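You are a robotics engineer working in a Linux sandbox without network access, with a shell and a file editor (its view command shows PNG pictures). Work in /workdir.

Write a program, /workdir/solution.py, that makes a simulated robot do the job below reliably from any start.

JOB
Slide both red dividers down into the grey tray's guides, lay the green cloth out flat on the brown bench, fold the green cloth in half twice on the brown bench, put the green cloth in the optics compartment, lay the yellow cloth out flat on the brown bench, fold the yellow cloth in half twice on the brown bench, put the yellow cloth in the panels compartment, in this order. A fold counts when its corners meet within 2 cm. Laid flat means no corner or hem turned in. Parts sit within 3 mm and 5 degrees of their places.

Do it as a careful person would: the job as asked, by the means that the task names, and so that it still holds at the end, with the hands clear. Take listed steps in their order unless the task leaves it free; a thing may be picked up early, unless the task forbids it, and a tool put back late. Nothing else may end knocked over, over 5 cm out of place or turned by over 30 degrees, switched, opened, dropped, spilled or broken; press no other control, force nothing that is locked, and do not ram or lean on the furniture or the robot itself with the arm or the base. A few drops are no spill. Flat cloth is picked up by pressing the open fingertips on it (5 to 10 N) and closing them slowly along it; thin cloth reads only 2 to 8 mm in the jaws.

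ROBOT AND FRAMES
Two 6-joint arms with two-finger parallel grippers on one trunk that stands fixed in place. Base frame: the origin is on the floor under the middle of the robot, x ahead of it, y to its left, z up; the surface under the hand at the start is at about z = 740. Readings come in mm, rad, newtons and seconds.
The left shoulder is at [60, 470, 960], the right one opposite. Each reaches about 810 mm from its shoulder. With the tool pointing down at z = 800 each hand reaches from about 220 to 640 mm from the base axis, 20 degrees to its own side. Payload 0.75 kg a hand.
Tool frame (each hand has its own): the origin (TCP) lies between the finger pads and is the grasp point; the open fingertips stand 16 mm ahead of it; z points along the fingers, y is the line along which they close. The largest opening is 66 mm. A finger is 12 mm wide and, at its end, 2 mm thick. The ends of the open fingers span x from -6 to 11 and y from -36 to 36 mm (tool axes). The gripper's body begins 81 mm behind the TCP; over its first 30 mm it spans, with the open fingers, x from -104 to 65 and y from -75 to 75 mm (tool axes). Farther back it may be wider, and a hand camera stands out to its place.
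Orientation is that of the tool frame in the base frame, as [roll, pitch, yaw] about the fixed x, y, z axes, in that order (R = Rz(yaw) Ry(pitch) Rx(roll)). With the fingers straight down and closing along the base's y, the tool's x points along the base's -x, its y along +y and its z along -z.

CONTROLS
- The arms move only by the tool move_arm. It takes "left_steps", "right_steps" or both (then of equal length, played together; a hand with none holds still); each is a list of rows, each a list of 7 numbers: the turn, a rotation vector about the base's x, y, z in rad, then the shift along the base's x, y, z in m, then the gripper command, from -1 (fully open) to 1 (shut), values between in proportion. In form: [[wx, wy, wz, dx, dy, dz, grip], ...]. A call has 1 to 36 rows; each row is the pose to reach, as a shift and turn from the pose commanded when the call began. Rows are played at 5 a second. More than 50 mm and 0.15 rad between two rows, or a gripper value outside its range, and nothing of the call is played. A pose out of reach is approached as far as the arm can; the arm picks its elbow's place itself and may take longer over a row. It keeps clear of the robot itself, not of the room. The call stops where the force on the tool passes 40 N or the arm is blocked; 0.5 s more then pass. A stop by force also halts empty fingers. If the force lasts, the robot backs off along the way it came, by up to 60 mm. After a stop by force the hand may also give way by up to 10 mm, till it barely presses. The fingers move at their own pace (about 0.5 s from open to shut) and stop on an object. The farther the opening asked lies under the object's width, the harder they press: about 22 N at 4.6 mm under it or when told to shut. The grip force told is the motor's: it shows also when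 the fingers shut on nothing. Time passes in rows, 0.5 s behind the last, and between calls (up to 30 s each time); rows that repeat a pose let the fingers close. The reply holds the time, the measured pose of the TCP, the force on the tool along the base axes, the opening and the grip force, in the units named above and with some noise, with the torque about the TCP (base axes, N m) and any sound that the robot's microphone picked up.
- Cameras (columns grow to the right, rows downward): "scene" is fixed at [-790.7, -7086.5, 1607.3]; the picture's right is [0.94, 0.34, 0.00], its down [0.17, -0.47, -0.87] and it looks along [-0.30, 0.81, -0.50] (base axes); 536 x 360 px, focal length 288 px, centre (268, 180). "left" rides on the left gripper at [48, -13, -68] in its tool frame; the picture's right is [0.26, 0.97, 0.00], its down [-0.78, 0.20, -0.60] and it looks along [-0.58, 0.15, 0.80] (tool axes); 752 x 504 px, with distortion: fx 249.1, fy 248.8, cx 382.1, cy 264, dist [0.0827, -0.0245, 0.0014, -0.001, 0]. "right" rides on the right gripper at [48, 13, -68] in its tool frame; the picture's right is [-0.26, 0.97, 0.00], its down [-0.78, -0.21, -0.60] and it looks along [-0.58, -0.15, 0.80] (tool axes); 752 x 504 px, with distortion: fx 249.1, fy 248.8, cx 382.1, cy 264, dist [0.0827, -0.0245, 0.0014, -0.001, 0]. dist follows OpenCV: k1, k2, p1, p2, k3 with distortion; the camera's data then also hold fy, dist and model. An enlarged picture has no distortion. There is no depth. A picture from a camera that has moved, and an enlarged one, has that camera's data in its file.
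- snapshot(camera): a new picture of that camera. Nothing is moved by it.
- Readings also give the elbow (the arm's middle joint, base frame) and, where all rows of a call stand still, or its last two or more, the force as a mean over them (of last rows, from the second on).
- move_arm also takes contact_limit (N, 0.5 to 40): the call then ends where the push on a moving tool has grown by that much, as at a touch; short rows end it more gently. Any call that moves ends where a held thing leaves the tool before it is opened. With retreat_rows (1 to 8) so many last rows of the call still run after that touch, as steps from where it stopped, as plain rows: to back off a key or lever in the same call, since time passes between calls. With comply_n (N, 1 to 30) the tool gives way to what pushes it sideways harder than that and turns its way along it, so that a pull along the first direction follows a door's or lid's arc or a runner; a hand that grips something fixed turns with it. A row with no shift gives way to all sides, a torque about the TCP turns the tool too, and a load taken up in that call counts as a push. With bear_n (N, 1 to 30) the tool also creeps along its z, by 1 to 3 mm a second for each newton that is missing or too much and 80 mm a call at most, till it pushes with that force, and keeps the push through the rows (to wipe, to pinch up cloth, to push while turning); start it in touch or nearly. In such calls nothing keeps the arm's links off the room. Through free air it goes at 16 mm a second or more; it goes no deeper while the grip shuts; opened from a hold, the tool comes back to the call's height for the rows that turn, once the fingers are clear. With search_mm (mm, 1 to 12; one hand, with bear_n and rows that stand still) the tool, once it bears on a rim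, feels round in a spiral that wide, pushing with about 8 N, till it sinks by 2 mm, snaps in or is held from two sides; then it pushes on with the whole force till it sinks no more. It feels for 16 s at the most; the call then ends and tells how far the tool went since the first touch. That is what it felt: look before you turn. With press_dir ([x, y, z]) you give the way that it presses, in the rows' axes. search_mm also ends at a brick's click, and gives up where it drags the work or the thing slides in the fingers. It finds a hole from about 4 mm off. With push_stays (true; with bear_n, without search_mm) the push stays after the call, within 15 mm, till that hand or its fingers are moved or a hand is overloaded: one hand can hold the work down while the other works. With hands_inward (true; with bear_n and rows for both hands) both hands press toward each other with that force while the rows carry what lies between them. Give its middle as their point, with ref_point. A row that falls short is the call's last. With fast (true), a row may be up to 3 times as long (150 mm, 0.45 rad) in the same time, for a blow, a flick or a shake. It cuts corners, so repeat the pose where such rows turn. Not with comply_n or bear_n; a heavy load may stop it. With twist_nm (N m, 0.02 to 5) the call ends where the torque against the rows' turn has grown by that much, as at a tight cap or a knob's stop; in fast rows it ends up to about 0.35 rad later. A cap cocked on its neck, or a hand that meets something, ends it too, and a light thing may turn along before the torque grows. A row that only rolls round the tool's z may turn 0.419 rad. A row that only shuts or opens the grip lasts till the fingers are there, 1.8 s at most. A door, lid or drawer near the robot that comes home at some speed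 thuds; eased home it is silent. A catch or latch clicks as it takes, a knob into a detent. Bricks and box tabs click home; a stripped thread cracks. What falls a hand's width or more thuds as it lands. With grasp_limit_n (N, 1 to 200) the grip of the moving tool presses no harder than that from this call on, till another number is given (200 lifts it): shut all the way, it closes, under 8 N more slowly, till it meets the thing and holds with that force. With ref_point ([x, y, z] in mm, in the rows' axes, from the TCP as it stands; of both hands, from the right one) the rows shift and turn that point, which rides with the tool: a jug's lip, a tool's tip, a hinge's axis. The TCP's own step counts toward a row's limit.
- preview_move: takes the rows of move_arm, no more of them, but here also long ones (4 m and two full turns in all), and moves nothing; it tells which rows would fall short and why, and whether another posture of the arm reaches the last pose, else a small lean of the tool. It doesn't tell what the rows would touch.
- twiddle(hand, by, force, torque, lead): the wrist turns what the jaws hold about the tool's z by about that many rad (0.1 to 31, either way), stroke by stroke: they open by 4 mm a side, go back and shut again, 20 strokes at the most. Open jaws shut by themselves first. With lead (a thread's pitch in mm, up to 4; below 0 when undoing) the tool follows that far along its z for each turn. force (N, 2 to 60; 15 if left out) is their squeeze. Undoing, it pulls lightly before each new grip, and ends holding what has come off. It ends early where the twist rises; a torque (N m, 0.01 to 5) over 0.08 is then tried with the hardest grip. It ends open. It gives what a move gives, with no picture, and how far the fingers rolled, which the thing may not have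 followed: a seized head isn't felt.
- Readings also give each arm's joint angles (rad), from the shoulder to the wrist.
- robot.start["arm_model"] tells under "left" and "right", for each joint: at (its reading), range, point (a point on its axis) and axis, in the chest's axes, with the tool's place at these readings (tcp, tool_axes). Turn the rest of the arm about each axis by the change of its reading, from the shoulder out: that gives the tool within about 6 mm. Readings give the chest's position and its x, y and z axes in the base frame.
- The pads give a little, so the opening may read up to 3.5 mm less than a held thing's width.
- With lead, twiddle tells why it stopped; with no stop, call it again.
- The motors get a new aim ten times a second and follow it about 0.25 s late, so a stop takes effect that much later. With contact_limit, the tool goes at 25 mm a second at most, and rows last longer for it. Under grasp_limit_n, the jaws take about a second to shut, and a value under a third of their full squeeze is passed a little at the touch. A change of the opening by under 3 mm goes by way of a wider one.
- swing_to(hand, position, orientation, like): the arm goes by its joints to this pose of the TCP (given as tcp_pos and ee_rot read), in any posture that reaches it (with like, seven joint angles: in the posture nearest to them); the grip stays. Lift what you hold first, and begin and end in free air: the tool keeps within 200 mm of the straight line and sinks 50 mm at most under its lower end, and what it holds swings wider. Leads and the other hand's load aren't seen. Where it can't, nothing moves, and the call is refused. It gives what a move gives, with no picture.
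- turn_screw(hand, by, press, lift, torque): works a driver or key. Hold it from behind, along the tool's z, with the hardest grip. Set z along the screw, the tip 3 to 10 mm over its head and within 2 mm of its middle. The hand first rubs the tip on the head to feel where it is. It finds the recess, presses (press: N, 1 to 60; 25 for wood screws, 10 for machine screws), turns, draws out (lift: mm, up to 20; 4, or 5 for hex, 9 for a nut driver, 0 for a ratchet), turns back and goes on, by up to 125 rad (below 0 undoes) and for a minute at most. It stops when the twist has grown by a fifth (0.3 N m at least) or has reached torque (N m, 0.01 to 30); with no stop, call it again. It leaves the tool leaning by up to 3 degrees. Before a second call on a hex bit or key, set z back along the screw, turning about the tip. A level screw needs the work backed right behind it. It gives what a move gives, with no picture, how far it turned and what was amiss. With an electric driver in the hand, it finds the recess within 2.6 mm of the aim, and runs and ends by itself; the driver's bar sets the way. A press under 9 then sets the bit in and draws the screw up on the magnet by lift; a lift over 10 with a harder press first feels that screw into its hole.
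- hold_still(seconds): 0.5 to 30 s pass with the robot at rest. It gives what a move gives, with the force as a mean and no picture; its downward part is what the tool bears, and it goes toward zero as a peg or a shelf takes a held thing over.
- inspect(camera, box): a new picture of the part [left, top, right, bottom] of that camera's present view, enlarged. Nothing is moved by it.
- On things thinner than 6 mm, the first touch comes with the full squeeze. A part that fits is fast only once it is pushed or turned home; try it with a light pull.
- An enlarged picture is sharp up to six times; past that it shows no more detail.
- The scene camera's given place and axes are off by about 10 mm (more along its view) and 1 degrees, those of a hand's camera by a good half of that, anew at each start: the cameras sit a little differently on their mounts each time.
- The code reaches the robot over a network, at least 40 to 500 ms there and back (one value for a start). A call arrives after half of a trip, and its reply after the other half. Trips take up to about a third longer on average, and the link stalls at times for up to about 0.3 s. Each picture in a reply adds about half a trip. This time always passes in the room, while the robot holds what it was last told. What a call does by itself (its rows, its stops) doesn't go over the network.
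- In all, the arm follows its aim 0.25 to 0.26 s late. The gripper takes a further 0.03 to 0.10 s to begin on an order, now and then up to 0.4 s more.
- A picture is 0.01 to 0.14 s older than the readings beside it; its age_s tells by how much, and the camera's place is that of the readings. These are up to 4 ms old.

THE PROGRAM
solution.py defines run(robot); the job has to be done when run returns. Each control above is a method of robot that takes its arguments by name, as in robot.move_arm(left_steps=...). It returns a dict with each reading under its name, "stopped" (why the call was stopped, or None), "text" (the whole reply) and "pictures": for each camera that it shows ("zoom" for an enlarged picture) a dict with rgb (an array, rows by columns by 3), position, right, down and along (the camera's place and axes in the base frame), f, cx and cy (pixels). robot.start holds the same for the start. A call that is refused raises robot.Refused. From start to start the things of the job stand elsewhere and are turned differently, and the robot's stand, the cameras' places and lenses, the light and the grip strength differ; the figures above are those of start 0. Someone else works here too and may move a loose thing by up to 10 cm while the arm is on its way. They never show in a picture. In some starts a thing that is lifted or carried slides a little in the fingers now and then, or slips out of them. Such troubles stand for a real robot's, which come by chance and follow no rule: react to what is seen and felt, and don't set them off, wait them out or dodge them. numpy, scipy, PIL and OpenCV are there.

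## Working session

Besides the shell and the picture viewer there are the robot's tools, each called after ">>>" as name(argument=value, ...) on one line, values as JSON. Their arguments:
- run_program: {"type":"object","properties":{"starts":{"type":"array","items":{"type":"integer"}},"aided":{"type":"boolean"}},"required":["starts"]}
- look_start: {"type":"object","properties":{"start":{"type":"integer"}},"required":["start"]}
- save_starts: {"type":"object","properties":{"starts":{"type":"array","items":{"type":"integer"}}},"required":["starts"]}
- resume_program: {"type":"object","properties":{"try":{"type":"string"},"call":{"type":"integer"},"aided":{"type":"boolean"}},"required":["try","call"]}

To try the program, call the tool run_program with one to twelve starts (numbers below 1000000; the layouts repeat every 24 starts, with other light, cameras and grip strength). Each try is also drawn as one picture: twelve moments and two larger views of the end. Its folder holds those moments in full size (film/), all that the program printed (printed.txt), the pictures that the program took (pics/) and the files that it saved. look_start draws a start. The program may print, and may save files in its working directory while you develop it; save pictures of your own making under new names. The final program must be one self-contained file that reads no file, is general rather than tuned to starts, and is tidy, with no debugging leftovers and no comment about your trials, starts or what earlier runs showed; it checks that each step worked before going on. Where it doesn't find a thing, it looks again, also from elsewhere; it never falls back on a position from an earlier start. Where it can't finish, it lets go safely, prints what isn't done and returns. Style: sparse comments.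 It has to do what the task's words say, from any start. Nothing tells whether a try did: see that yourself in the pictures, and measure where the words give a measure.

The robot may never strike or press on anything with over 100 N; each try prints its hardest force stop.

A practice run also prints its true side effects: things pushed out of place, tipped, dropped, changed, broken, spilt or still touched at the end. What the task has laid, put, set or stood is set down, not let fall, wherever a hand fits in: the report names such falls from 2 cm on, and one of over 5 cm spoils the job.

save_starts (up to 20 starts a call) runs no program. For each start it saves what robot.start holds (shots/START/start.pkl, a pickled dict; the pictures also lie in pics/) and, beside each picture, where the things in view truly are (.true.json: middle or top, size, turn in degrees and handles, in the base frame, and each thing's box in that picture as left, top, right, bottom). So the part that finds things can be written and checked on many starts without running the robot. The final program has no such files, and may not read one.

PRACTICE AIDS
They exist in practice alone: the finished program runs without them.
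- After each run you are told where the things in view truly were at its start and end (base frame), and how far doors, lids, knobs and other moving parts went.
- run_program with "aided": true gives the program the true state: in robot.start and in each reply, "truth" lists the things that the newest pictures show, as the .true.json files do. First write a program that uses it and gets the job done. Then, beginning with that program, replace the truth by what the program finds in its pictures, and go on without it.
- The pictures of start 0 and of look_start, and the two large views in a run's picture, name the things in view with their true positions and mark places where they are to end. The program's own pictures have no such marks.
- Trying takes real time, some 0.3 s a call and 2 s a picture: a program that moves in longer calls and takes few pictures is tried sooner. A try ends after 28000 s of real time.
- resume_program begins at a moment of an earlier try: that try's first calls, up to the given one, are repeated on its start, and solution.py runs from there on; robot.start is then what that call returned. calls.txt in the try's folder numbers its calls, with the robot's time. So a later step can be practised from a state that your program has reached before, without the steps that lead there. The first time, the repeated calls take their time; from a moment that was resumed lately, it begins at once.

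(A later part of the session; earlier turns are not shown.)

```bash
cd /workdir && wc -l src/*.py dev/dbg.py && cat src/p0_base.py src/p1_arm.py
```

```text
   145 src/p0_base.py
   308 src/p1_arm.py
   237 src/p2_view.py
   139 src/p3_survey.py
   146 src/p4_cell.py
   125 src/p5_dividers.py
   284 src/p6_insert.py
   124 src/p7_sheet.py
   277 src/p8_hands.py
   252 src/p9_cloth.py
   142 src/pa_fold.py
    59 src/pb_run.py
   142 dev/dbg.py
  2380 total
"""Sets two dividers into a tray, then spreads, folds and stows two cloths.

Lengths are in mm and angles in rad. The arms' readings are corrected by a model that is
fitted, at each start, to the edges of the bench, the tray and the fingers in the pictures.
"""
from contextlib import suppress
from itertools import permutations, product

import cv2
import numpy as np
from scipy.ndimage import gaussian_filter1d, map_coordinates
from scipy.spatial.transform import Rotation

BENCH_Z = 740.0
TRAY_HALF = np.array([201.0, 94.0, 17.0])
TRAY_FLOOR = BENCH_Z + 4
SLOT_OFFSET = 20.7
COMPARTMENT_OFFSET = 112.0
COMPARTMENT_HALF = np.array([85.0, 90.0])
DIVIDER_HALF = np.array([89.5, 6.0, 22.0])
MAX_OPENING = 66.0
UP = np.array([0.0, 0.0, 1.0])
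TOOL_DOWN = np.diag([-1.0, 1.0, -1.0])


class Failure(Exception):
    """A step that could not be completed."""


def vec(*values):
    return np.array(values, float)


def norm(v):
    return np.linalg.norm(v, axis=-1)


def unit(v):
    return v / np.maximum(norm(v), 1e-12)[..., None]


def wrap(angle, period=2 * np.pi):
    return (angle + period / 2) % period - period / 2


def heading(v):
    return np.arctan2(v[..., 1], v[..., 0])


def direction(angle):
    return np.stack([np.cos(angle), np.sin(angle)], -1)


def across(v):
    return np.stack([-v[..., 1], v[..., 0]], -1)


def raised(xy, height=0.0):
    """The point at this height above the bench."""
    xy = np.asarray(xy, float)[..., :2]
    return np.concatenate([xy, np.full(xy.shape[:-1] + (1,), BENCH_Z + height)], -1)


def ring(xy, radius):
    return raised(xy[:2] + radius * direction(np.arange(8) * np.pi / 4))


def rot(w):
    return Rotation.from_rotvec(w).as_matrix()


def rot_z(angle):
    return rot(UP * angle)


def rotvec(R):
    return Rotation.from_matrix(R).as_rotvec()


def apply(R, v):
    return (R @ v[..., None])[..., 0]


def orthonormal(R):
    u, _, v = np.linalg.svd(R)
    return u @ v


def tool_rotation(yaw, lean=(0.0, 0.0)):
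    """Fingers down and the camera facing yaw, then the fingertips swung by the vector lean."""
    return rot(vec(lean[1], -lean[0], 0)) @ rot_z(yaw) @ TOOL_DOWN


def yaw_and_lean(R):
    lean = unit(R[:2, 2]) * np.arccos(np.clip(-R[2, 2], -1, 1))
    return heading(-(rot(vec(-lean[1], lean[0], 0)) @ R)[:, 0]), lean


CORNER_SIGNS = np.array([[x, y, z] for x in (-1, 1) for y in (-1, 1) for z in (-1, 1)], float)


class Box:
    def __init__(self, centre, R, half):
        self.centre, self.R, self.half = np.array(centre, float), R, np.array(half, float)

    def corners(self):
        return self.centre + (CORNER_SIGNS * self.half) @ self.R.T

    def local(self, points):
        return (points - self.centre) @ self.R

    def moved(self, shift, turn=(0.0, 0.0, 0.0)):
        return Box(self.centre + shift, rot(np.array(turn, float)) @ self.R, self.half)

    def clearance(self, xy):
        """Distance in the plan from the box's footprint, negative inside."""
        axes = unit(self.R[:2, 0])
        axes = np.stack([axes, across(axes)], 1)
        half = np.abs((self.corners() - self.centre)[:, :2] @ axes).max(0)
        d = np.abs((np.asarray(xy)[..., :2] - self.centre[:2]) @ axes) - half
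        return norm(np.maximum(d, 0)) + np.minimum(d.max(-1), 0)

    def outline(self, eye):
        """Corner index pairs of the silhouette, ordered so that their planes face outward."""
        seen, corners, pairs = self.local(eye), self.corners(), []
        for i, signs in enumerate(CORNER_SIGNS):
            for axis in range(3):
                faces = np.delete(signs * seen > self.half, axis)
                if signs[axis] < 0 and faces[0] != faces[1]:
                    j = i + (4 >> axis)
                    inward = np.cross(corners[i] - eye, corners[j] - eye) @ (self.centre - eye) > 0
                    pairs.append((j, i) if inward else (i, j))
        return np.array(pairs, int).reshape(-1, 2)


def robust_fit(residuals, x, spread, scale, prior=0.0, weight=1.0, steps=3):
    """Gauss-Newton with a Cauchy loss of width scale and a Gaussian prior of this spread."""
    x, spread = np.array(x, float), np.array(spread, float)
    for _ in range(steps):
        r = residuals(x)
        J = np.stack([(residuals(x + d) - r) / 1e-4 for d in np.diag(spread * 1e-4)], 1)
        w = weight / (scale ** 2 + r ** 2)
        H = J.T @ (J * w[:, None]) + np.eye(len(x))
        x -= spread * np.linalg.solve(H, J.T @ (w * r) + (x - prior) / spread)
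    return x
JOINTS = [0, 1, 3, 4, 5, 6]
TIP = vec(3, 0, 16)
# Joint offsets, sag of four joints, shift and tilt of the shoulder, shift and turn of the camera.
ERROR_SPREAD = np.r_[0.03, 0.03, 0.03, 0.07, 0.05, 0.09, [0.006] * 4, 15, 10, 10, 0.015, 0.015,
                     1.0, 1.0, 1.5, [0.007] * 3]

# How far a joint trails its command by friction, sinks under the arm's weight, and gives to 1 N mm.
DEAD_BAND = vec(4.3, 10, 7, 1, 2, 4) / 1000
SAG = vec(0, 7, 5.5, 0, 3, 0) / 1000
GIVE = 4e-6

# Spheres round a hand, from its fingertips: centre and radius.
HAND_SPHERES = np.array([[0, 0, -15, 25], [0, 25, -60, 33], [0, -25, -60, 33], [0, 50, -108, 30], [0, -50, -108, 30],
                         [-75, 0, -112, 35], [-85, 0, -150, 35], [42, 0, -92, 28], [0, 0, -115, 50], [0, 0, -170, 45],
                         [0, 0, -216, 45]], float)
# The robot keeps its hands ahead of its stand, up to this height.
STAND_FRONT, STAND_TOP = 168.0, 900.0


class Arm:
    """One arm's kinematics. Poses are those of the point between the fingertips' ends."""

    def __init__(self, name, start):
        model, chest = start["arm_model"][name], np.array(start["chest position"])
        self.name = name
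        self.side = 1 if name == "left" else -1
        self.at = np.array(model["at"])[JOINTS]
        self.limits = np.array(model["range"])[JOINTS]
        self.axes = unit(np.array(model["axis"])[JOINTS])
        self.points = np.array(model["point"])[JOINTS] + chest
        self.tcp = np.array(model["tcp"]) + chest
        self.shoulder = self.points[1]
        upper = self.points[2] - self.shoulder
        self.links = norm(np.diff([self.shoulder, self.points[2], self.points[4], self.tcp], axis=0))
        self.crank = np.arctan2(norm(upper[:2]), upper[2]) - self.at[1]
        self.errors = np.zeros(len(ERROR_SPREAD))
        self.read(start)
        self.lead, self.aimed = np.zeros(6), self.fine_q
        camera = start["pictures"][name]
        self.told_mount = (self.read_R.T @ (camera["position"] - self.read_p), self.read_R.T @ camera_axes(camera))
        self.mount = self.told_mount
        self.opening, self.push = MAX_OPENING, 0.0

    def read(self, reply):
        self.q = np.array(reply[self.name + "_joint angles"])[JOINTS]
        self.read_p = np.array(reply[self.name + "_tcp_pos"], float)
        self.read_R = Rotation.from_euler("xyz", reply[self.name + "_ee_rot"]).as_matrix()
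        self.fine_q = self.joints(self.read_p, self.read_R)[0]
        self.width = reply[self.name + "_width"]
        self.force = np.array(reply[self.name + "_wrist_force"], float)

    def follow(self, picture):
        """Brings the pose up to date from the camera's place in a new picture."""
        self.read_R = camera_axes(picture) @ self.told_mount[1].T
        self.read_p = picture["position"] - self.read_R @ self.told_mount[0]
        self.fine_q = self.joints(self.read_p, self.read_R)[0]

    def posture(self, q):
        """Joint axes, points on them, and the weight's torque about each."""
        R, t, axes, points = np.eye(3), np.zeros(3), [], []
        for axis, point, turn in zip(self.axes, self.points, rot(self.axes * (q - self.at)[:, None])):
            axes.append(R @ axis)
            points.append(R @ point + t)
            t, R = t + R @ (point - turn @ point), R @ turn
        axes, points = np.array(axes), np.array(points)
        masses = (points[[1, 2, 4]] + [points[2], points[4], R @ self.tcp + t]) / 2
        levers = np.array([(masses[first:] - points[j]).sum(0) for j, first in enumerate([0, 0, 1, 1, 2, 2])])
        return axes, points, (np.cross(levers, -UP) * axes).sum(1) / [300, 300, 300, 100, 100, 100]

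    def true_camera(self, posture, p, R, errors):
        """The camera's true pose from its told one; takes stacks of poses as well."""
        axes, points, torque = posture
        offsets = errors[:6] + torque * np.r_[0, errors[6:10], 0]
        p, R = p + R @ errors[15:18], R @ rot(errors[18:21])
        for j in range(5, -1, -1):
            turn = rot(axes[..., j, :] * offsets[..., j, None])
            p, R = points[..., j, :] + apply(turn, p - points[..., j, :]), turn @ R
        tilt = rot(np.r_[errors[13:15], 0])
        return self.shoulder + apply(tilt, p - self.shoulder) + errors[10:13], tilt @ R

    def true_pose(self, q, p, R):
        p, R = self.true_camera(self.posture(q), p + R @ self.told_mount[0], R @ self.told_mount[1], self.errors)
        R = R @ self.mount[1].T
        return p + R @ (TIP - self.mount[0]), R

    @property
    def pose(self):
        return self.true_pose(self.q, self.read_p, self.read_R)

    @property
    def tip(self):
        return self.pose[0]

    def joints(self, tcp, R):
        """Joint angles for a pose as read, and the reach left over."""
        upper, fore, hand = self.links
        w = tcp - hand * R[:, 2] - self.shoulder
        spare = upper + fore - norm(w)
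        d = np.clip(norm(w), 50, upper + fore - 1e-3)
        line, swing = np.arctan2(norm(w[:2]), w[2]), heading(w)
        lift = line - np.arccos((upper ** 2 + d ** 2 - fore ** 2) / (2 * upper * d)) - self.crank
        slope = line + np.arccos((fore ** 2 + d ** 2 - upper ** 2) / (2 * fore * d))
        along = np.r_[np.sin(slope) * direction(swing), np.cos(slope)]
        level = np.r_[across(direction(swing)), 0]
        hinge = unit(np.cross(along, R[:, 2]))
        roll = np.arctan2(np.cross(level, hinge) @ along, level @ hinge)
        spin = np.arctan2(np.cross(hinge, R[:, 1]) @ R[:, 2], hinge @ R[:, 1])
        pitch = np.arccos(np.clip(along @ R[:, 2], -1, 1))
        return vec(swing, lift, slope - lift, roll, pitch, spin) * [-self.side, 1, 1, -self.side, 1, -self.side], spare

    def reading_for(self, tip, R, rounds=2):
        """The pose to read when the fingertips truly are at this one."""
        read_p, read_R = tip - R @ TIP, R
        for _ in range(rounds):
            true_p, true_R = self.true_pose(self.joints(read_p, read_R)[0], read_p, read_R)
            turn = R @ true_R.T
            read_p, read_R = tip + turn @ (read_p - true_p), turn @ read_R
        return read_p, read_R

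    def commands(self, rows):
        """The present command, then those under which the soft joints follow these poses and push down."""
        self.lead = np.clip(self.lead + self.aimed - self.fine_q, -DEAD_BAND, DEAD_BAND)
        self.aimed, aims = self.fine_q, []
        for p, R, _, push in [(self.read_p, self.read_R, self.opening, self.push)] + rows:
            q = self.joints(p, R)[0]
            self.lead = np.clip(self.lead + 6 * (q - self.aimed), -DEAD_BAND, DEAD_BAND)
            self.aimed = q
            axes, points, torque = self.posture(q)
            levers = np.cross(axes, p + R @ TIP - points)[:, 2]
            turns = axes * (self.lead - SAG * torque - GIVE * push * levers)[:, None]
            aims.append((p + np.cross(turns, p - points).sum(0), rot(turns.sum(0)) @ R))
        return aims

    def arrived(self, origin, stopped):
        """A joint that has moved far trails by its dead band, wherever it came to rest."""
        slid = np.clip(np.abs(self.fine_q - origin) / (5 * DEAD_BAND), 0, 1)
        self.aimed = self.aimed + slid * (self.fine_q - self.aimed)
        if stopped:
            self.lead, self.aimed, self.push = np.zeros(6), self.fine_q, 0.0

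    def ease(self, tip, R, exact=False):
        """How well a pose can be taken: below 0 it can't, from 1 on with room to spare."""
        q, spare = self.joints(*(self.reading_for(tip, R, 1) if exact else (tip - R @ TIP, R)))
        room = np.minimum(q - self.limits[:, 0], self.limits[:, 1] - q).min()
        return min((spare - (6 if exact else 14)) / 20, (room - 0.15) / 0.3, (q[4] - 0.25) / 0.3,
                   (1.5 - abs(q[3])) / 0.5, stand_gap(tip, R) / 20)

    def within_reach(self, p, R):
        q, spare = self.joints(p, R)
        return spare > -2 and (q > self.limits[:, 0]).all() and (q < self.limits[:, 1]).all()

    def spheres(self, tip, R):
        """Spheres round the hand and the forearm."""
        elbow, wrist = self.posture(self.joints(tip - R @ TIP, R)[0])[1][[2, 4]]
        return np.vstack([hand_spheres(tip, R), np.c_[np.linspace(wrist, elbow, 6)[1:], np.full(5, 45)]])

    def bearing(self, point):
        return heading(point[:2] - self.shoulder[:2])

    def reaching(self, tip, yaw, max_lean=0.65, wanted=0.6, lean=(0.0, 0.0), outward=None):
        """The orientation nearest to the one asked in which the point is reached, or None."""
        outward = direction(self.bearing(tip)) if outward is None else outward
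        best, found = 0.0, None
        for extra in sorted(np.arange(-0.3, max_lean + 0.01, 0.05), key=abs):
            total = np.array(lean) + extra * outward
            if norm(total) <= max_lean + 0.01:
                R = tool_rotation(yaw, total)
                ease = self.ease(tip, R)
                if ease >= wanted:
                    return R
                if ease > best:
                    best, found = ease, R
        return found

    def between(self, start, end, share):
        """Poses on the way, turning so that the wrist doesn't pass its limit."""
        states = []
        for p, R in (start, end):
            yaw, lean = yaw_and_lean(R)
            bearing = self.bearing(p - R[:, 2] * self.links[2])
            states.append(np.r_[p, bearing + wrap(yaw - bearing), lean])
        return [(s[:3], tool_rotation(s[3], s[4:])) for s in states[0] + np.outer(share, states[1] - states[0])]


def camera_axes(picture):
    return orthonormal(np.stack([picture["right"], picture["down"], picture["along"]], 1))


def grip_value(opening):
    return float(np.clip(1 - 2 * opening / MAX_OPENING, -1, 1))


def hand_spheres(tip, R):
    return np.c_[tip + HAND_SPHERES[:, :3] @ R.T, HAND_SPHERES[:, 3]]


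def spheres_gap(a, b):
    return (norm(a[:, None, :3] - b[:, :3]) - a[:, 3, None] - b[:, 3]).min()


def hands_gap(pose, other):
    return spheres_gap(hand_spheres(*pose[:2]), hand_spheres(*other[:2]))


def stand_gap(tip, R):
    x, _, z, radius = hand_spheres(tip, R)[:-1].T
    return (np.maximum(x - STAND_FRONT, z - STAND_TOP) - radius).min()


class Motion:
    """Moves the hands, in true coordinates."""

    def __init__(self, robot):
        self.robot = robot
        self.left, self.right = self.arms = [Arm(name, robot.start) for name in ("left", "right")]
        self.stopped = None

    def other(self, arm):
        return self.left if arm is self.right else self.right

    def note(self, reply):
        self.stopped = reply["stopped"]
        for arm in self.arms:
            arm.read(reply)
        trace_reply(self, reply)  #dbg

    def play(self, tracks, **options):
        """Plays, for each arm, rows of (position, orientation, opening, push) in its readings' terms.

        Cloth that shifts in the fingers can end a call as if it had left them; the rows then go on.
        """
        for _ in range(5):
            if self.send(tracks, **options) or "left the tool" not in self.stopped:
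                break
            done = np.argmin(np.sum([[norm(row[0] - arm.read_p) + abs(row[2] - arm.width) for row in track]
                                     for arm, track in tracks.items()], 0))
            tracks = {arm: track[done:] for arm, track in tracks.items()}
        return not self.stopped

    def send(self, tracks, **options):
        origins = {arm: arm.fine_q for arm in tracks}
        aims = {arm: arm.commands(track) for arm, track in tracks.items()}
        for first in range(0, max(map(len, tracks.values())), 36):
            steps = {}
            for arm, track in tracks.items():
                (p0, R0), *poses = aims[arm][first:first + 37]
                openings = [row[2] for row in track[first:first + 36]]
                steps[arm.name + "_steps"] = [[*map(float, np.r_[rotvec(R @ R0.T), (p - p0) / 1000]), grip_value(w)]
                                              for (p, R), w in zip(poses, openings)]
                arm.opening, arm.push = track[first:first + 36][-1][2:]
            trace_call(steps, options)  #dbg
            reply = self.robot.move_arm(**steps, **options)
            self.note(reply)
            if "out of reach" in reply["text"] and any(norm(arm.read_p - track[:first + 36][-1][0]) > 20
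                                                       for arm, track in tracks.items()):
                self.stopped = self.stopped or "fell short"
            if self.stopped:
                break
        for arm in tracks:
            arm.arrived(origins[arm], self.stopped)
        return not self.stopped

    def move(self, paths, step=35.0, turn=0.125, rest=0, push=0.0, **options):
        """Takes each arm along its waypoints (tip, R) or (tip, R, opening), all in time; rests with a push."""
        legs = max(map(len, paths.values()))
        last = {arm: (*arm.pose, arm.opening) for arm in paths}
        tracks = {arm: [] for arm in paths}
        least_gap = min(8, hands_gap(self.left.pose, self.right.pose) - 2)
        for leg in range(legs):
            goals = {arm: (*path[min(leg, len(path) - 1)], last[arm][2])[:3] for arm, path in paths.items()}
            count = 1
            while True:
                rows, need, ways = {}, 0.0, {arm: [arm.pose] * count for arm in self.arms}
                share = np.arange(1, count + 1) / count
                for arm, goal in goals.items():
                    ways[arm] = arm.between(last[arm][:2], goal[:2], share)
                    poses = [arm.reading_for(*pose) for pose in ways[arm]]
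                    rows[arm] = [(*pose, last[arm][2] + s * (goal[2] - last[arm][2]), 0.0) for pose, s in zip(poses, share)]
                    chain = (tracks[arm][-1:] or [(arm.read_p, arm.read_R)]) + poses
                    for a, b in zip(chain, chain[1:]):
                        need = max(need, norm(b[0] - a[0]) / step, norm(rotvec(b[1] @ a[1].T)) / turn)
                if need <= 1.03:
                    break
                if count > 150:
                    raise Failure(f"no smooth way for the {' and '.join(arm.name for arm in paths)} arm")
                count = max(count + 1, min(int(count * need), 4 * count + 8))
            if min(map(hands_gap, *ways.values())) < least_gap:
                raise Failure("the hands would meet")
            for arm in paths:
                if not all(arm.within_reach(*row[:2]) for row in rows[arm][min(2, count - 1):]):
                    raise Failure(f"the way is out of the {arm.name} arm's reach")
                tracks[arm] += rows[arm]
            last = goals
        return self.play({arm: track + [(*track[-1][:3], push)] * rest for arm, track in tracks.items()}, **options)

    def settle(self, goals, within=1.5, tries=3):
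        """Corrects what the soft joints leave of the way to these poses; height counts less."""
        for _ in range(tries):
            off = {arm: [goal] for arm, goal in goals.items() if norm((goal[0] - arm.tip) * [1, 1, 0.5]) > within}
            if not off or not self.move(off, rest=1):
                break

    def set_opening(self, openings, rows=1, **options):
        return self.play({arm: [(arm.read_p, arm.read_R, w, arm.push) for w in np.linspace(arm.opening, goal, rows + 1)[1:]]
                          for arm, goal in openings.items()}, **options)

    def wait(self, seconds):
        self.note(self.robot.hold_still(seconds=seconds))
```

```bash
cd /workdir && cat src/p2_view.py src/p3_survey.py
```

```text
# Silhouette edges of the finger on the tool's +y side, with the jaws shut.
FINGER_EDGES = np.array([[[17.2, 22.2, -30], [8.1, 1.9, 16]],
                         [[8.1, 0, 16], [-1.8, 0, 16]],
                         [[-1.8, 0, 16], [-22.2, 5.7, -40]]])
FINGER_PARTS = [np.array([[8.1, 0, 16], [8.1, 2, 16], [-1.8, 0, 16], [17.2, 22.2, -30], [17, 5, -30],
                          [-22.2, 5.7, -40], [-20, 25, -40]]),
                np.array([[15, 5, -22], [16, 20, -24], [21, 6, -33], [21, 28, -33], [26, 7, -44], [26, 36, -44],
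                          [26, 7, -56], [26, 38, -56], [-22.2, 5.7, -40], [-34, 8, -70], [-30, 40, -70]], float)]


def sample(image, pixels):
    x = np.clip(np.rint(pixels[..., 0]), 0, image.shape[1] - 1).astype(int)
    y = np.clip(np.rint(pixels[..., 1]), 0, image.shape[0] - 1).astype(int)
    return image[y, x]


def disc(radius):
    return cv2.getStructuringElement(cv2.MORPH_ELLIPSE, (2 * int(radius) + 1,) * 2)


def grown(mask, radius):
    return cv2.dilate(mask.astype(np.uint8), disc(radius)) > 0


def shrunk(mask, radius):
    return cv2.erode(mask.astype(np.uint8), disc(radius)) > 0


def opened(mask, radius):
    return grown(shrunk(mask, radius), radius)


def blobs(mask, least=1):
    """The connected parts of a mask, the largest first."""
    count, labels, stats, _ = cv2.connectedComponentsWithStats(mask.astype(np.uint8))
    order = sorted(range(1, count), key=lambda i: -stats[i, cv2.CC_STAT_AREA])
    return [labels == i for i in order[:12] if stats[i, cv2.CC_STAT_AREA] >= least]


def contours(mask, mode=cv2.RETR_LIST):
    return [c[:, 0].astype(float) for c in cv2.findContours(mask.astype(np.uint8), mode, cv2.CHAIN_APPROX_NONE)[0]]


def edge_points(mask, strength, stride):
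    """Sub-pixel points on the straighter parts of a mask's outline, and their outward normals."""
    points, normals = [np.zeros((0, 2))], [np.zeros((0, 2))]
    for contour in contours(mask):
        if len(contour) >= 30:
            tangent = np.roll(contour, -4, 0) - np.roll(contour, 4, 0)
            keep = (norm(tangent) > 6.5) & (contour > 5).all(1) & (contour < np.array(mask.shape[::-1]) - 6).all(1)
            points.append(contour[keep][::stride])
            normals.append(across(unit(tangent))[keep][::stride])
    points, normals = np.vstack(points), np.vstack(normals)
    offsets = np.arange(-4, 4.1, 0.5)
    probes = points[:, None] + normals[:, None] * offsets[:, None]
    drop = np.maximum(-np.diff(map_coordinates(strength, [probes[..., 1], probes[..., 0]], order=1)), 0)
    drop = np.maximum(drop - 0.4 * drop.max(1, keepdims=True), 0) + 1e-9
    return points + normals * (drop @ (offsets[:-1] + 0.25) / drop.sum(1))[:, None], normals


def finger_segments(width):
    near = FINGER_EDGES + [0, width / 2, 0]
    return np.concatenate([near, (near * [1, -1, 1])[:, ::-1]])


class Edges:
    """Edge points as rays in the camera's frame, each with the normal of its edge."""

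    def __init__(self, rays, normals):
        self.rays, self.normals = rays, normals

    def misses(self, segments, p, R):
        a, b = (segments[:, 0] - p) @ R, (segments[:, 1] - p) @ R
        planes = unit(np.cross(a, b))
        beside = (self.rays @ np.cross(planes, a).T > 0) & (self.rays @ np.cross(b, planes).T > 0)
        return np.where(beside & (self.normals @ planes.T > 0.85), np.abs(self.rays @ planes.T), np.inf)

    def match(self, segments, p, R, tolerance):
        """The rays that lie near one of the projected segments, and which one each does."""
        misses = self.misses(segments, p, R)
        near = misses.min(1) < tolerance
        return self.rays[near], misses.argmin(1)[near]

    def without(self, segments, p, R, tolerance):
        far = self.misses(segments, p, R).min(1) >= tolerance
        return Edges(self.rays[far], self.normals[far])


def edge_misses(rays, which, segments, p, R):
    return (rays * (unit(np.cross(segments[:, 0] - p, segments[:, 1] - p)) @ R)[which]).sum(1)


def evened(which, most=10):
    """Weights that keep a long edge from counting for more than a few points."""
    return np.minimum(1, most / np.bincount(which, minlength=1)[which])


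def fit_box(box, sights, spread, tolerances, hollow=False):
    """Fits a box to (edges, p, R) sights; spread is that of its shifts and turns in its own axes.

    With hollow, the edges are those of the background, and face into the box.
    """
    def placed(x):
        return box.moved(box.R @ x[:3], box.R @ x[3:])

    x, matches = np.zeros(6), []
    for tolerance in tolerances:
        now, matches = placed(x), []
        for edges, p, R in sights:
            outline = now.outline(p)[:, ::-1 if hollow else 1]
            matches.append((*edges.match(now.corners()[outline], p, R, tolerance), outline, p, R))

        def residuals(y):
            corners = placed(y).corners()
            return np.concatenate([edge_misses(rays, which, corners[outline], p, R)
                                   for rays, which, outline, p, R in matches])

        x = robust_fit(residuals, x, spread, tolerance / 4, steps=2,
                       weight=np.concatenate([evened(match[1], 6) for match in matches]))
    return placed(x), np.concatenate([np.bincount(match[1], minlength=6) for match in matches])


class View:
    """A hand camera's picture with its true pose."""

    def __init__(self, picture, arm):
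        self.arm, self.rgb, self.width = arm, picture["rgb"], arm.width
        self.K = np.array([[picture["f"], 0, picture["cx"]], [0, picture.get("fy", picture["f"]), picture["cy"]],
                           [0, 0, 1.0]])
        self.dist = np.array(picture.get("dist", np.zeros(5)), float)
        self.told = np.array(picture["position"], float), camera_axes(picture)
        self.posture = arm.posture(arm.q)
        self.known_masks = None
        self.place()

    def place(self):
        self.p, self.R = self.arm.true_camera(self.posture, *self.told, self.arm.errors)

    def colours(self):
        """The smoothed picture, its log red/green and green/blue ratios, and its brightness."""
        image = cv2.GaussianBlur(self.rgb.astype(np.float32), (0, 0), 0.9) + 4
        return image, np.log(image[..., 0] / image[..., 1]), np.log(image[..., 1] / image[..., 2]), image.max(2)

    def rays(self, pixels):
        if not len(pixels):
            return np.zeros((0, 3))
        flat = cv2.undistortPointsIter(np.array(pixels, float).reshape(-1, 1, 2), self.K, self.dist, None, None,
                                       (3, 30, 1e-6))[:, 0]
        return unit(np.c_[flat, np.ones(len(flat))])

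    def pixels(self, local):
        depth = np.maximum(local[..., 2], 1e-3)
        x, y = local[..., 0] / depth, local[..., 1] / depth
        r = np.minimum(x * x + y * y, 3.6)
        k1, k2, p1, p2, k3 = self.dist
        bent = np.stack([x * k + 2 * p1 * x * y + p2 * (r + 2 * x * x), y * k + p1 * (r + 2 * y * y) + 2 * p2 * x * y], -1)
        return bent * np.diag(self.K)[:2] + self.K[:2, 2]

    def project(self, points):
        return self.pixels((points - self.p) @ self.R)

    def shows(self, pixels, margin=2):
        return ((pixels >= margin) & (pixels <= np.array(self.rgb.shape[1::-1]) - 1 - margin)).all(-1)

    def on_plane(self, pixels, height=0.0):
        rays = self.rays(pixels) @ self.R.T
        return self.p + rays * ((BENCH_Z + height - self.p[2]) / np.minimum(rays[:, 2], -1e-3))[:, None]

    def fingers(self, margin=3):
        mask = np.zeros(self.rgb.shape[:2], np.uint8)
        p, R = self.arm.mount
        for side in (1, -1):
            for part in FINGER_PARTS:
                local = ((part + [0, self.width / 2, 0]) * [1, side, 1] - p) @ R
                local[:, 2] = np.maximum(local[:, 2], 3)
                hull = cv2.convexHull((local[:, :2] / local[:, 2:]).astype(np.float32))[:, 0]
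                rim = np.linspace(hull, np.roll(hull, -1, 0), 12, axis=1).reshape(-1, 2)
                cv2.fillPoly(mask, [np.rint(self.pixels(np.c_[rim, np.ones(len(rim))])).astype(np.int32)], 1)
        return grown(mask, margin)

    def masks(self):
        """Where the picture shows each of the things, told by colour."""
        if self.known_masks:
            return self.known_masks
        _, u, v, value = self.colours()
        free = ~self.fingers(1)
        wood = (u > 0.07) & (u < 0.5) & (v > 0.09) & (v - 1.6 * u < 0.22) & (value > 45) & free
        masks = {"wood": wood,
                 "red": (u > 0.36) & (v < np.minimum(0.6 * u, u - 0.25)) & (value > 35),
                 "green": (u < -0.12) & (v > 0.08) & (value > 25),
                 "yellow": (v - 1.6 * u > 0.27) & (u > -0.08) & (v > 0.35) & (value > 50)}
        masks = {name: opened(mask, 1) for name, mask in masks.items()}
        masks["grey"] = (np.abs(u) < 0.2) & (u < 0.1) & (v < 0.15) & free
        self.known_masks = masks
        return masks

    def edges(self, points, normals):
        rays = self.rays(points)
        planes = unit(np.cross(rays, self.rays(points + across(normals)) - rays))
        return Edges(rays, planes * np.sign(((self.rays(points + normals) - rays) * planes).sum(1))[:, None])

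    def wood_edges(self):
        image, masks = self.colours()[0], self.masks()
        points, normals = edge_points(masks["wood"], image[..., 0] - image[..., 2], 4)
        outside = points + 4 * normals
        keep = sample(masks["grey"], outside) & ~sample(self.fingers(5), outside)
        return self.edges(points[keep], normals[keep])


class Plan:
    """A grid over the bench, seen from above."""

    def __init__(self, centre, reach, cell):
        self.cell = cell
        self.origin = np.array(centre[:2], float) - reach
        x, y = (np.arange(int(n)) * cell for n in np.broadcast_to(reach, 2) * 2 / cell + 1)
        self.xy = self.origin + np.stack(np.meshgrid(x, y), -1)

    def lookup(self, view, height=0.0):
        """A function that lays a picture's mask onto the grid at this height."""
        pixels = view.project(raised(self.xy, height))
        inside = view.shows(pixels)
        return lambda mask: sample(mask, pixels) & inside

    def world(self, cells):
        return self.origin + np.asarray(cells) * self.cell

    def cells(self, xy):
        return (np.asarray(xy)[..., :2] - self.origin) / self.cell


def rectangle(xy):
    """Centre, heading of the long side and half sizes of the tightest rectangle."""
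    centre, size, angle = cv2.minAreaRect(xy.astype(np.float32))
    yaw = np.radians(angle) + (np.pi / 2 if size[1] > size[0] else 0)
    return np.array(centre, float), wrap(yaw, np.pi), np.sort(size)[::-1] / 2
# Tip position (y to the arm's own side), yaw from the arm's bearing toward its side, outward lean.
SURVEY_POSES = [(330, 250, 1050, 0.5, -0.3), (330, 420, 1000, -1.3, -0.1), (480, 330, 900, -1.7, 0.25),
                (560, 200, 900, -0.6, 0.45), (520, 170, 960, 1.3, 0.3), (400, 150, 880, 2.2, 0.0),
                (340, 170, 900, -0.7, 0.0), (430, 300, 980, 1.7, -0.1), (330, 250, 1040, -0.4, -0.25)]


def fit_mount(arm, views):
    """Finds where the camera sits on the hand, from the outline of the open fingers."""
    brightness = np.percentile([view.colours()[3] for view in views], 75, axis=0).astype(np.float32)
    dark = opened(brightness < 0.55 * np.median(brightness[60:200, 250:500]), 1)
    edges = views[0].edges(*edge_points(dark, -brightness, 1))
    segments = finger_segments(np.median([view.width for view in views]))
    p0, R0 = arm.told_mount

    def mount(x):
        return p0 + x[:3], R0 @ rot(x[3:])

    best = (0, None)
    for depth in (0, -10, 10):
        x = np.r_[R0[:, 2] * depth, 0, 0, 0]
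        for tolerance in (0.15, 0.1, 0.06, 0.03, 0.015, 0.007):
            rays, which = edges.match(segments, *mount(x), tolerance)
            x = robust_fit(lambda y: edge_misses(rays, which, segments, *mount(y)), x, [6, 6, 9] + [0.008] * 3,
                           tolerance / 5, weight=evened(which))
        support = np.minimum(np.bincount(edges.match(segments, *mount(x), 0.004)[1], minlength=6), 40)
        if support.sum() > best[0] and (support > 5).sum() >= 5:
            best = support.sum(), x
    if best[1] is None:
        raise Failure(f"the {arm.name} camera doesn't show its fingers")
    arm.mount = mount(best[1])
    arm.errors[15:] = np.r_[R0.T @ best[1][:3], best[1][3:]]
    trace("mount", arm.name, best)  #dbg


def woodiness(plan, views, height, kinds):
    """From 1 where a cell shows these kinds to -1 where it shows grey; nearer views count more."""
    wood, grey = np.zeros((2,) + plan.xy.shape[:2])
    for view in views:
        masks, laid = view.masks(), plan.lookup(view, height)
        weight = (300 / norm(raised(plan.xy) - view.p)) ** 4
        wood += weight * laid(np.any([masks[kind] for kind in kinds], axis=0))
        grey += weight * laid(masks["grey"])
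    return (wood - grey) / (wood + grey + 1e-9)


class Scene:
    """The bench and the tray, fitted together with both arms' errors."""

    def __init__(self, arms, views):
        self.arms, self.sights = arms, []
        for arm in arms:
            fit_mount(arm, [view for view in views if view.arm is arm])
        self.priors = [np.r_[np.zeros(15), arm.errors[15:]] for arm in arms]
        for view in views:
            view.place()
            self.add(view)
        self.sketch(views)
        self.refine((0.25, 0.18, 0.12, 0.08, 0.05, 0.03, 0.015, 0.008, 0.005))

    def add(self, view):
        self.sights.append((view.arm, view.posture, view.told, view.wood_edges()))

    def sketch(self, views):
        plan = Plan((550, 0), (600, 1100), 5)
        tops = blobs(opened(woodiness(plan, views, 0, ("wood", "green", "yellow", "red")) > 0, 2), 4000)
        if not tops:
            raise Failure("the bench isn't in sight")
        centre, yaw, half = rectangle(plan.xy[tops[0]])
        self.bench = Box(raised(centre, -15), rot_z(yaw), np.r_[half, 15])
        self.tray = self.sketch_tray(views)

    def sketch_tray(self, views):
        """The tray-sized patch of the bench that shows most grey, with most wood round it."""
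        plan = Plan(self.bench.centre, np.ptp(self.bench.corners(), axis=0)[:2] / 2, 6)
        wood = woodiness(plan, views, TRAY_HALF[2], ("wood",)) * (self.bench.clearance(plan.xy) < -15)
        offsets, best = Plan((0, 0), 246, 6).xy, (-np.inf,)
        for yaw in np.arange(-15, 15) * np.pi / 30:
            gap = Box(np.zeros(3), rot_z(yaw), TRAY_HALF).clearance(offsets)
            score = cv2.filter2D(wood, -1, (gap < 30) - 2.0 * (gap < 0), borderType=cv2.BORDER_CONSTANT)
            if score.max() > best[0]:
                best = score.max(), plan.xy.reshape(-1, 2)[score.argmax()], yaw
        return Box(raised(best[1], TRAY_HALF[2]), rot_z(best[2]), TRAY_HALF)

    def track_tray(self, views, guess=None):
        """Measures the tray anew, as it is loose; tells how far it has moved."""
        sights = [(view.wood_edges().without(self.bench.corners()[self.bench.outline(view.p)], view.p, view.R, 0.015),
                   view.p, view.R) for view in views]
        tray, support = fit_box(guess or self.tray, sights, [30, 30, 0.01, 1e-4, 1e-4, 0.1],
                                (0.3, 0.2, 0.12, 0.06, 0.03, 0.015, 0.008), hollow=True)
        share = support.sum() / max(sum(len(edges.rays) for edges, _, _ in sights), 1)
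        moved = norm(tray.corners() - self.tray.corners()).max()
        trace("tray", tray.centre, np.degrees(heading(tray.R[:, 0])), support[support > 0], share, moved, [(t["centre"], t["yaw"]) for t in truth("cloth tray")])  #dbg
        if (support >= 4).sum() < (1 if moved < 3 else 2) or share < 0.4:
            raise Failure("the tray isn't where it was")
        if share < 0.95 and moved < 14:
            return 0.0
        self.tray = tray
        return moved

    def refine(self, tolerances=(0.01, 0.005)):
        size = len(ERROR_SPREAD)
        for tolerance in tolerances:
            groups, weights = [], []
            for arm in self.arms:
                sights = [sight[1:] for sight in self.sights if sight[0] is arm]
                posture = [np.array(part) for part in zip(*(sight[0] for sight in sights))]
                told = [np.array(part) for part in zip(*(sight[1] for sight in sights))]
                rays, pairs, owners = [], [], []
                for i, (p, R) in enumerate(zip(*arm.true_camera(posture, *told, arm.errors))):
                    outline = np.vstack([self.bench.outline(p), self.tray.outline(p)[:, ::-1] + 8])
                    corners = np.vstack([self.bench.corners(), self.tray.corners()])
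                    found, which = sights[i][2].match(corners[outline], p, R, tolerance)
                    rays.append(found)
                    pairs.append(outline[which])
                    owners.append(np.full(len(which), i))
                    weights.append(evened(which, 5))
                groups.append((arm, posture, told, np.vstack(rays), np.vstack(pairs), np.concatenate(owners)))

            def boxes(x):
                bench = self.bench.moved(np.r_[x[:2], 0], UP * x[2])
                bench.half[:2] += x[3:5]
                return bench, self.tray.moved(np.r_[x[5:7], 0], UP * x[7])

            def residuals(x):
                corners, misses = np.vstack([box.corners() for box in boxes(x[2 * size:])]), []
                for errors, (arm, posture, told, rays, pairs, owners) in zip(np.split(x[:2 * size], 2), groups):
                    p, R = arm.true_camera(posture, *told, errors)
                    planes = unit(np.cross(corners[pairs[:, 0]] - p[owners], corners[pairs[:, 1]] - p[owners]))
                    misses.append((apply(R[owners], rays) * planes).sum(1))
                return np.concatenate(misses)

            x = robust_fit(residuals, np.r_[self.arms[0].errors, self.arms[1].errors, np.zeros(8)],
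                           np.r_[ERROR_SPREAD, ERROR_SPREAD, 80, 80, 0.2, 80, 80, 80, 80, 0.2], tolerance / 4,
                           np.r_[self.priors[0], self.priors[1], np.zeros(8)], np.concatenate(weights), steps=2)
            self.misfit = np.median(np.abs(residuals(x)))
            self.support = sum(len(group[3]) for group in groups) / sum(len(sight[3].rays) for sight in self.sights)
            self.bench, self.tray = boxes(x[2 * size:])
            self.arms[0].errors, self.arms[1].errors = np.split(x[:2 * size], 2)
        trace("scene", self.bench.centre, self.bench.half, heading(self.bench.R[:, 0]), self.tray.centre, heading(self.tray.R[:, 0]), "px", self.misfit * 250, self.support)  #dbg
```

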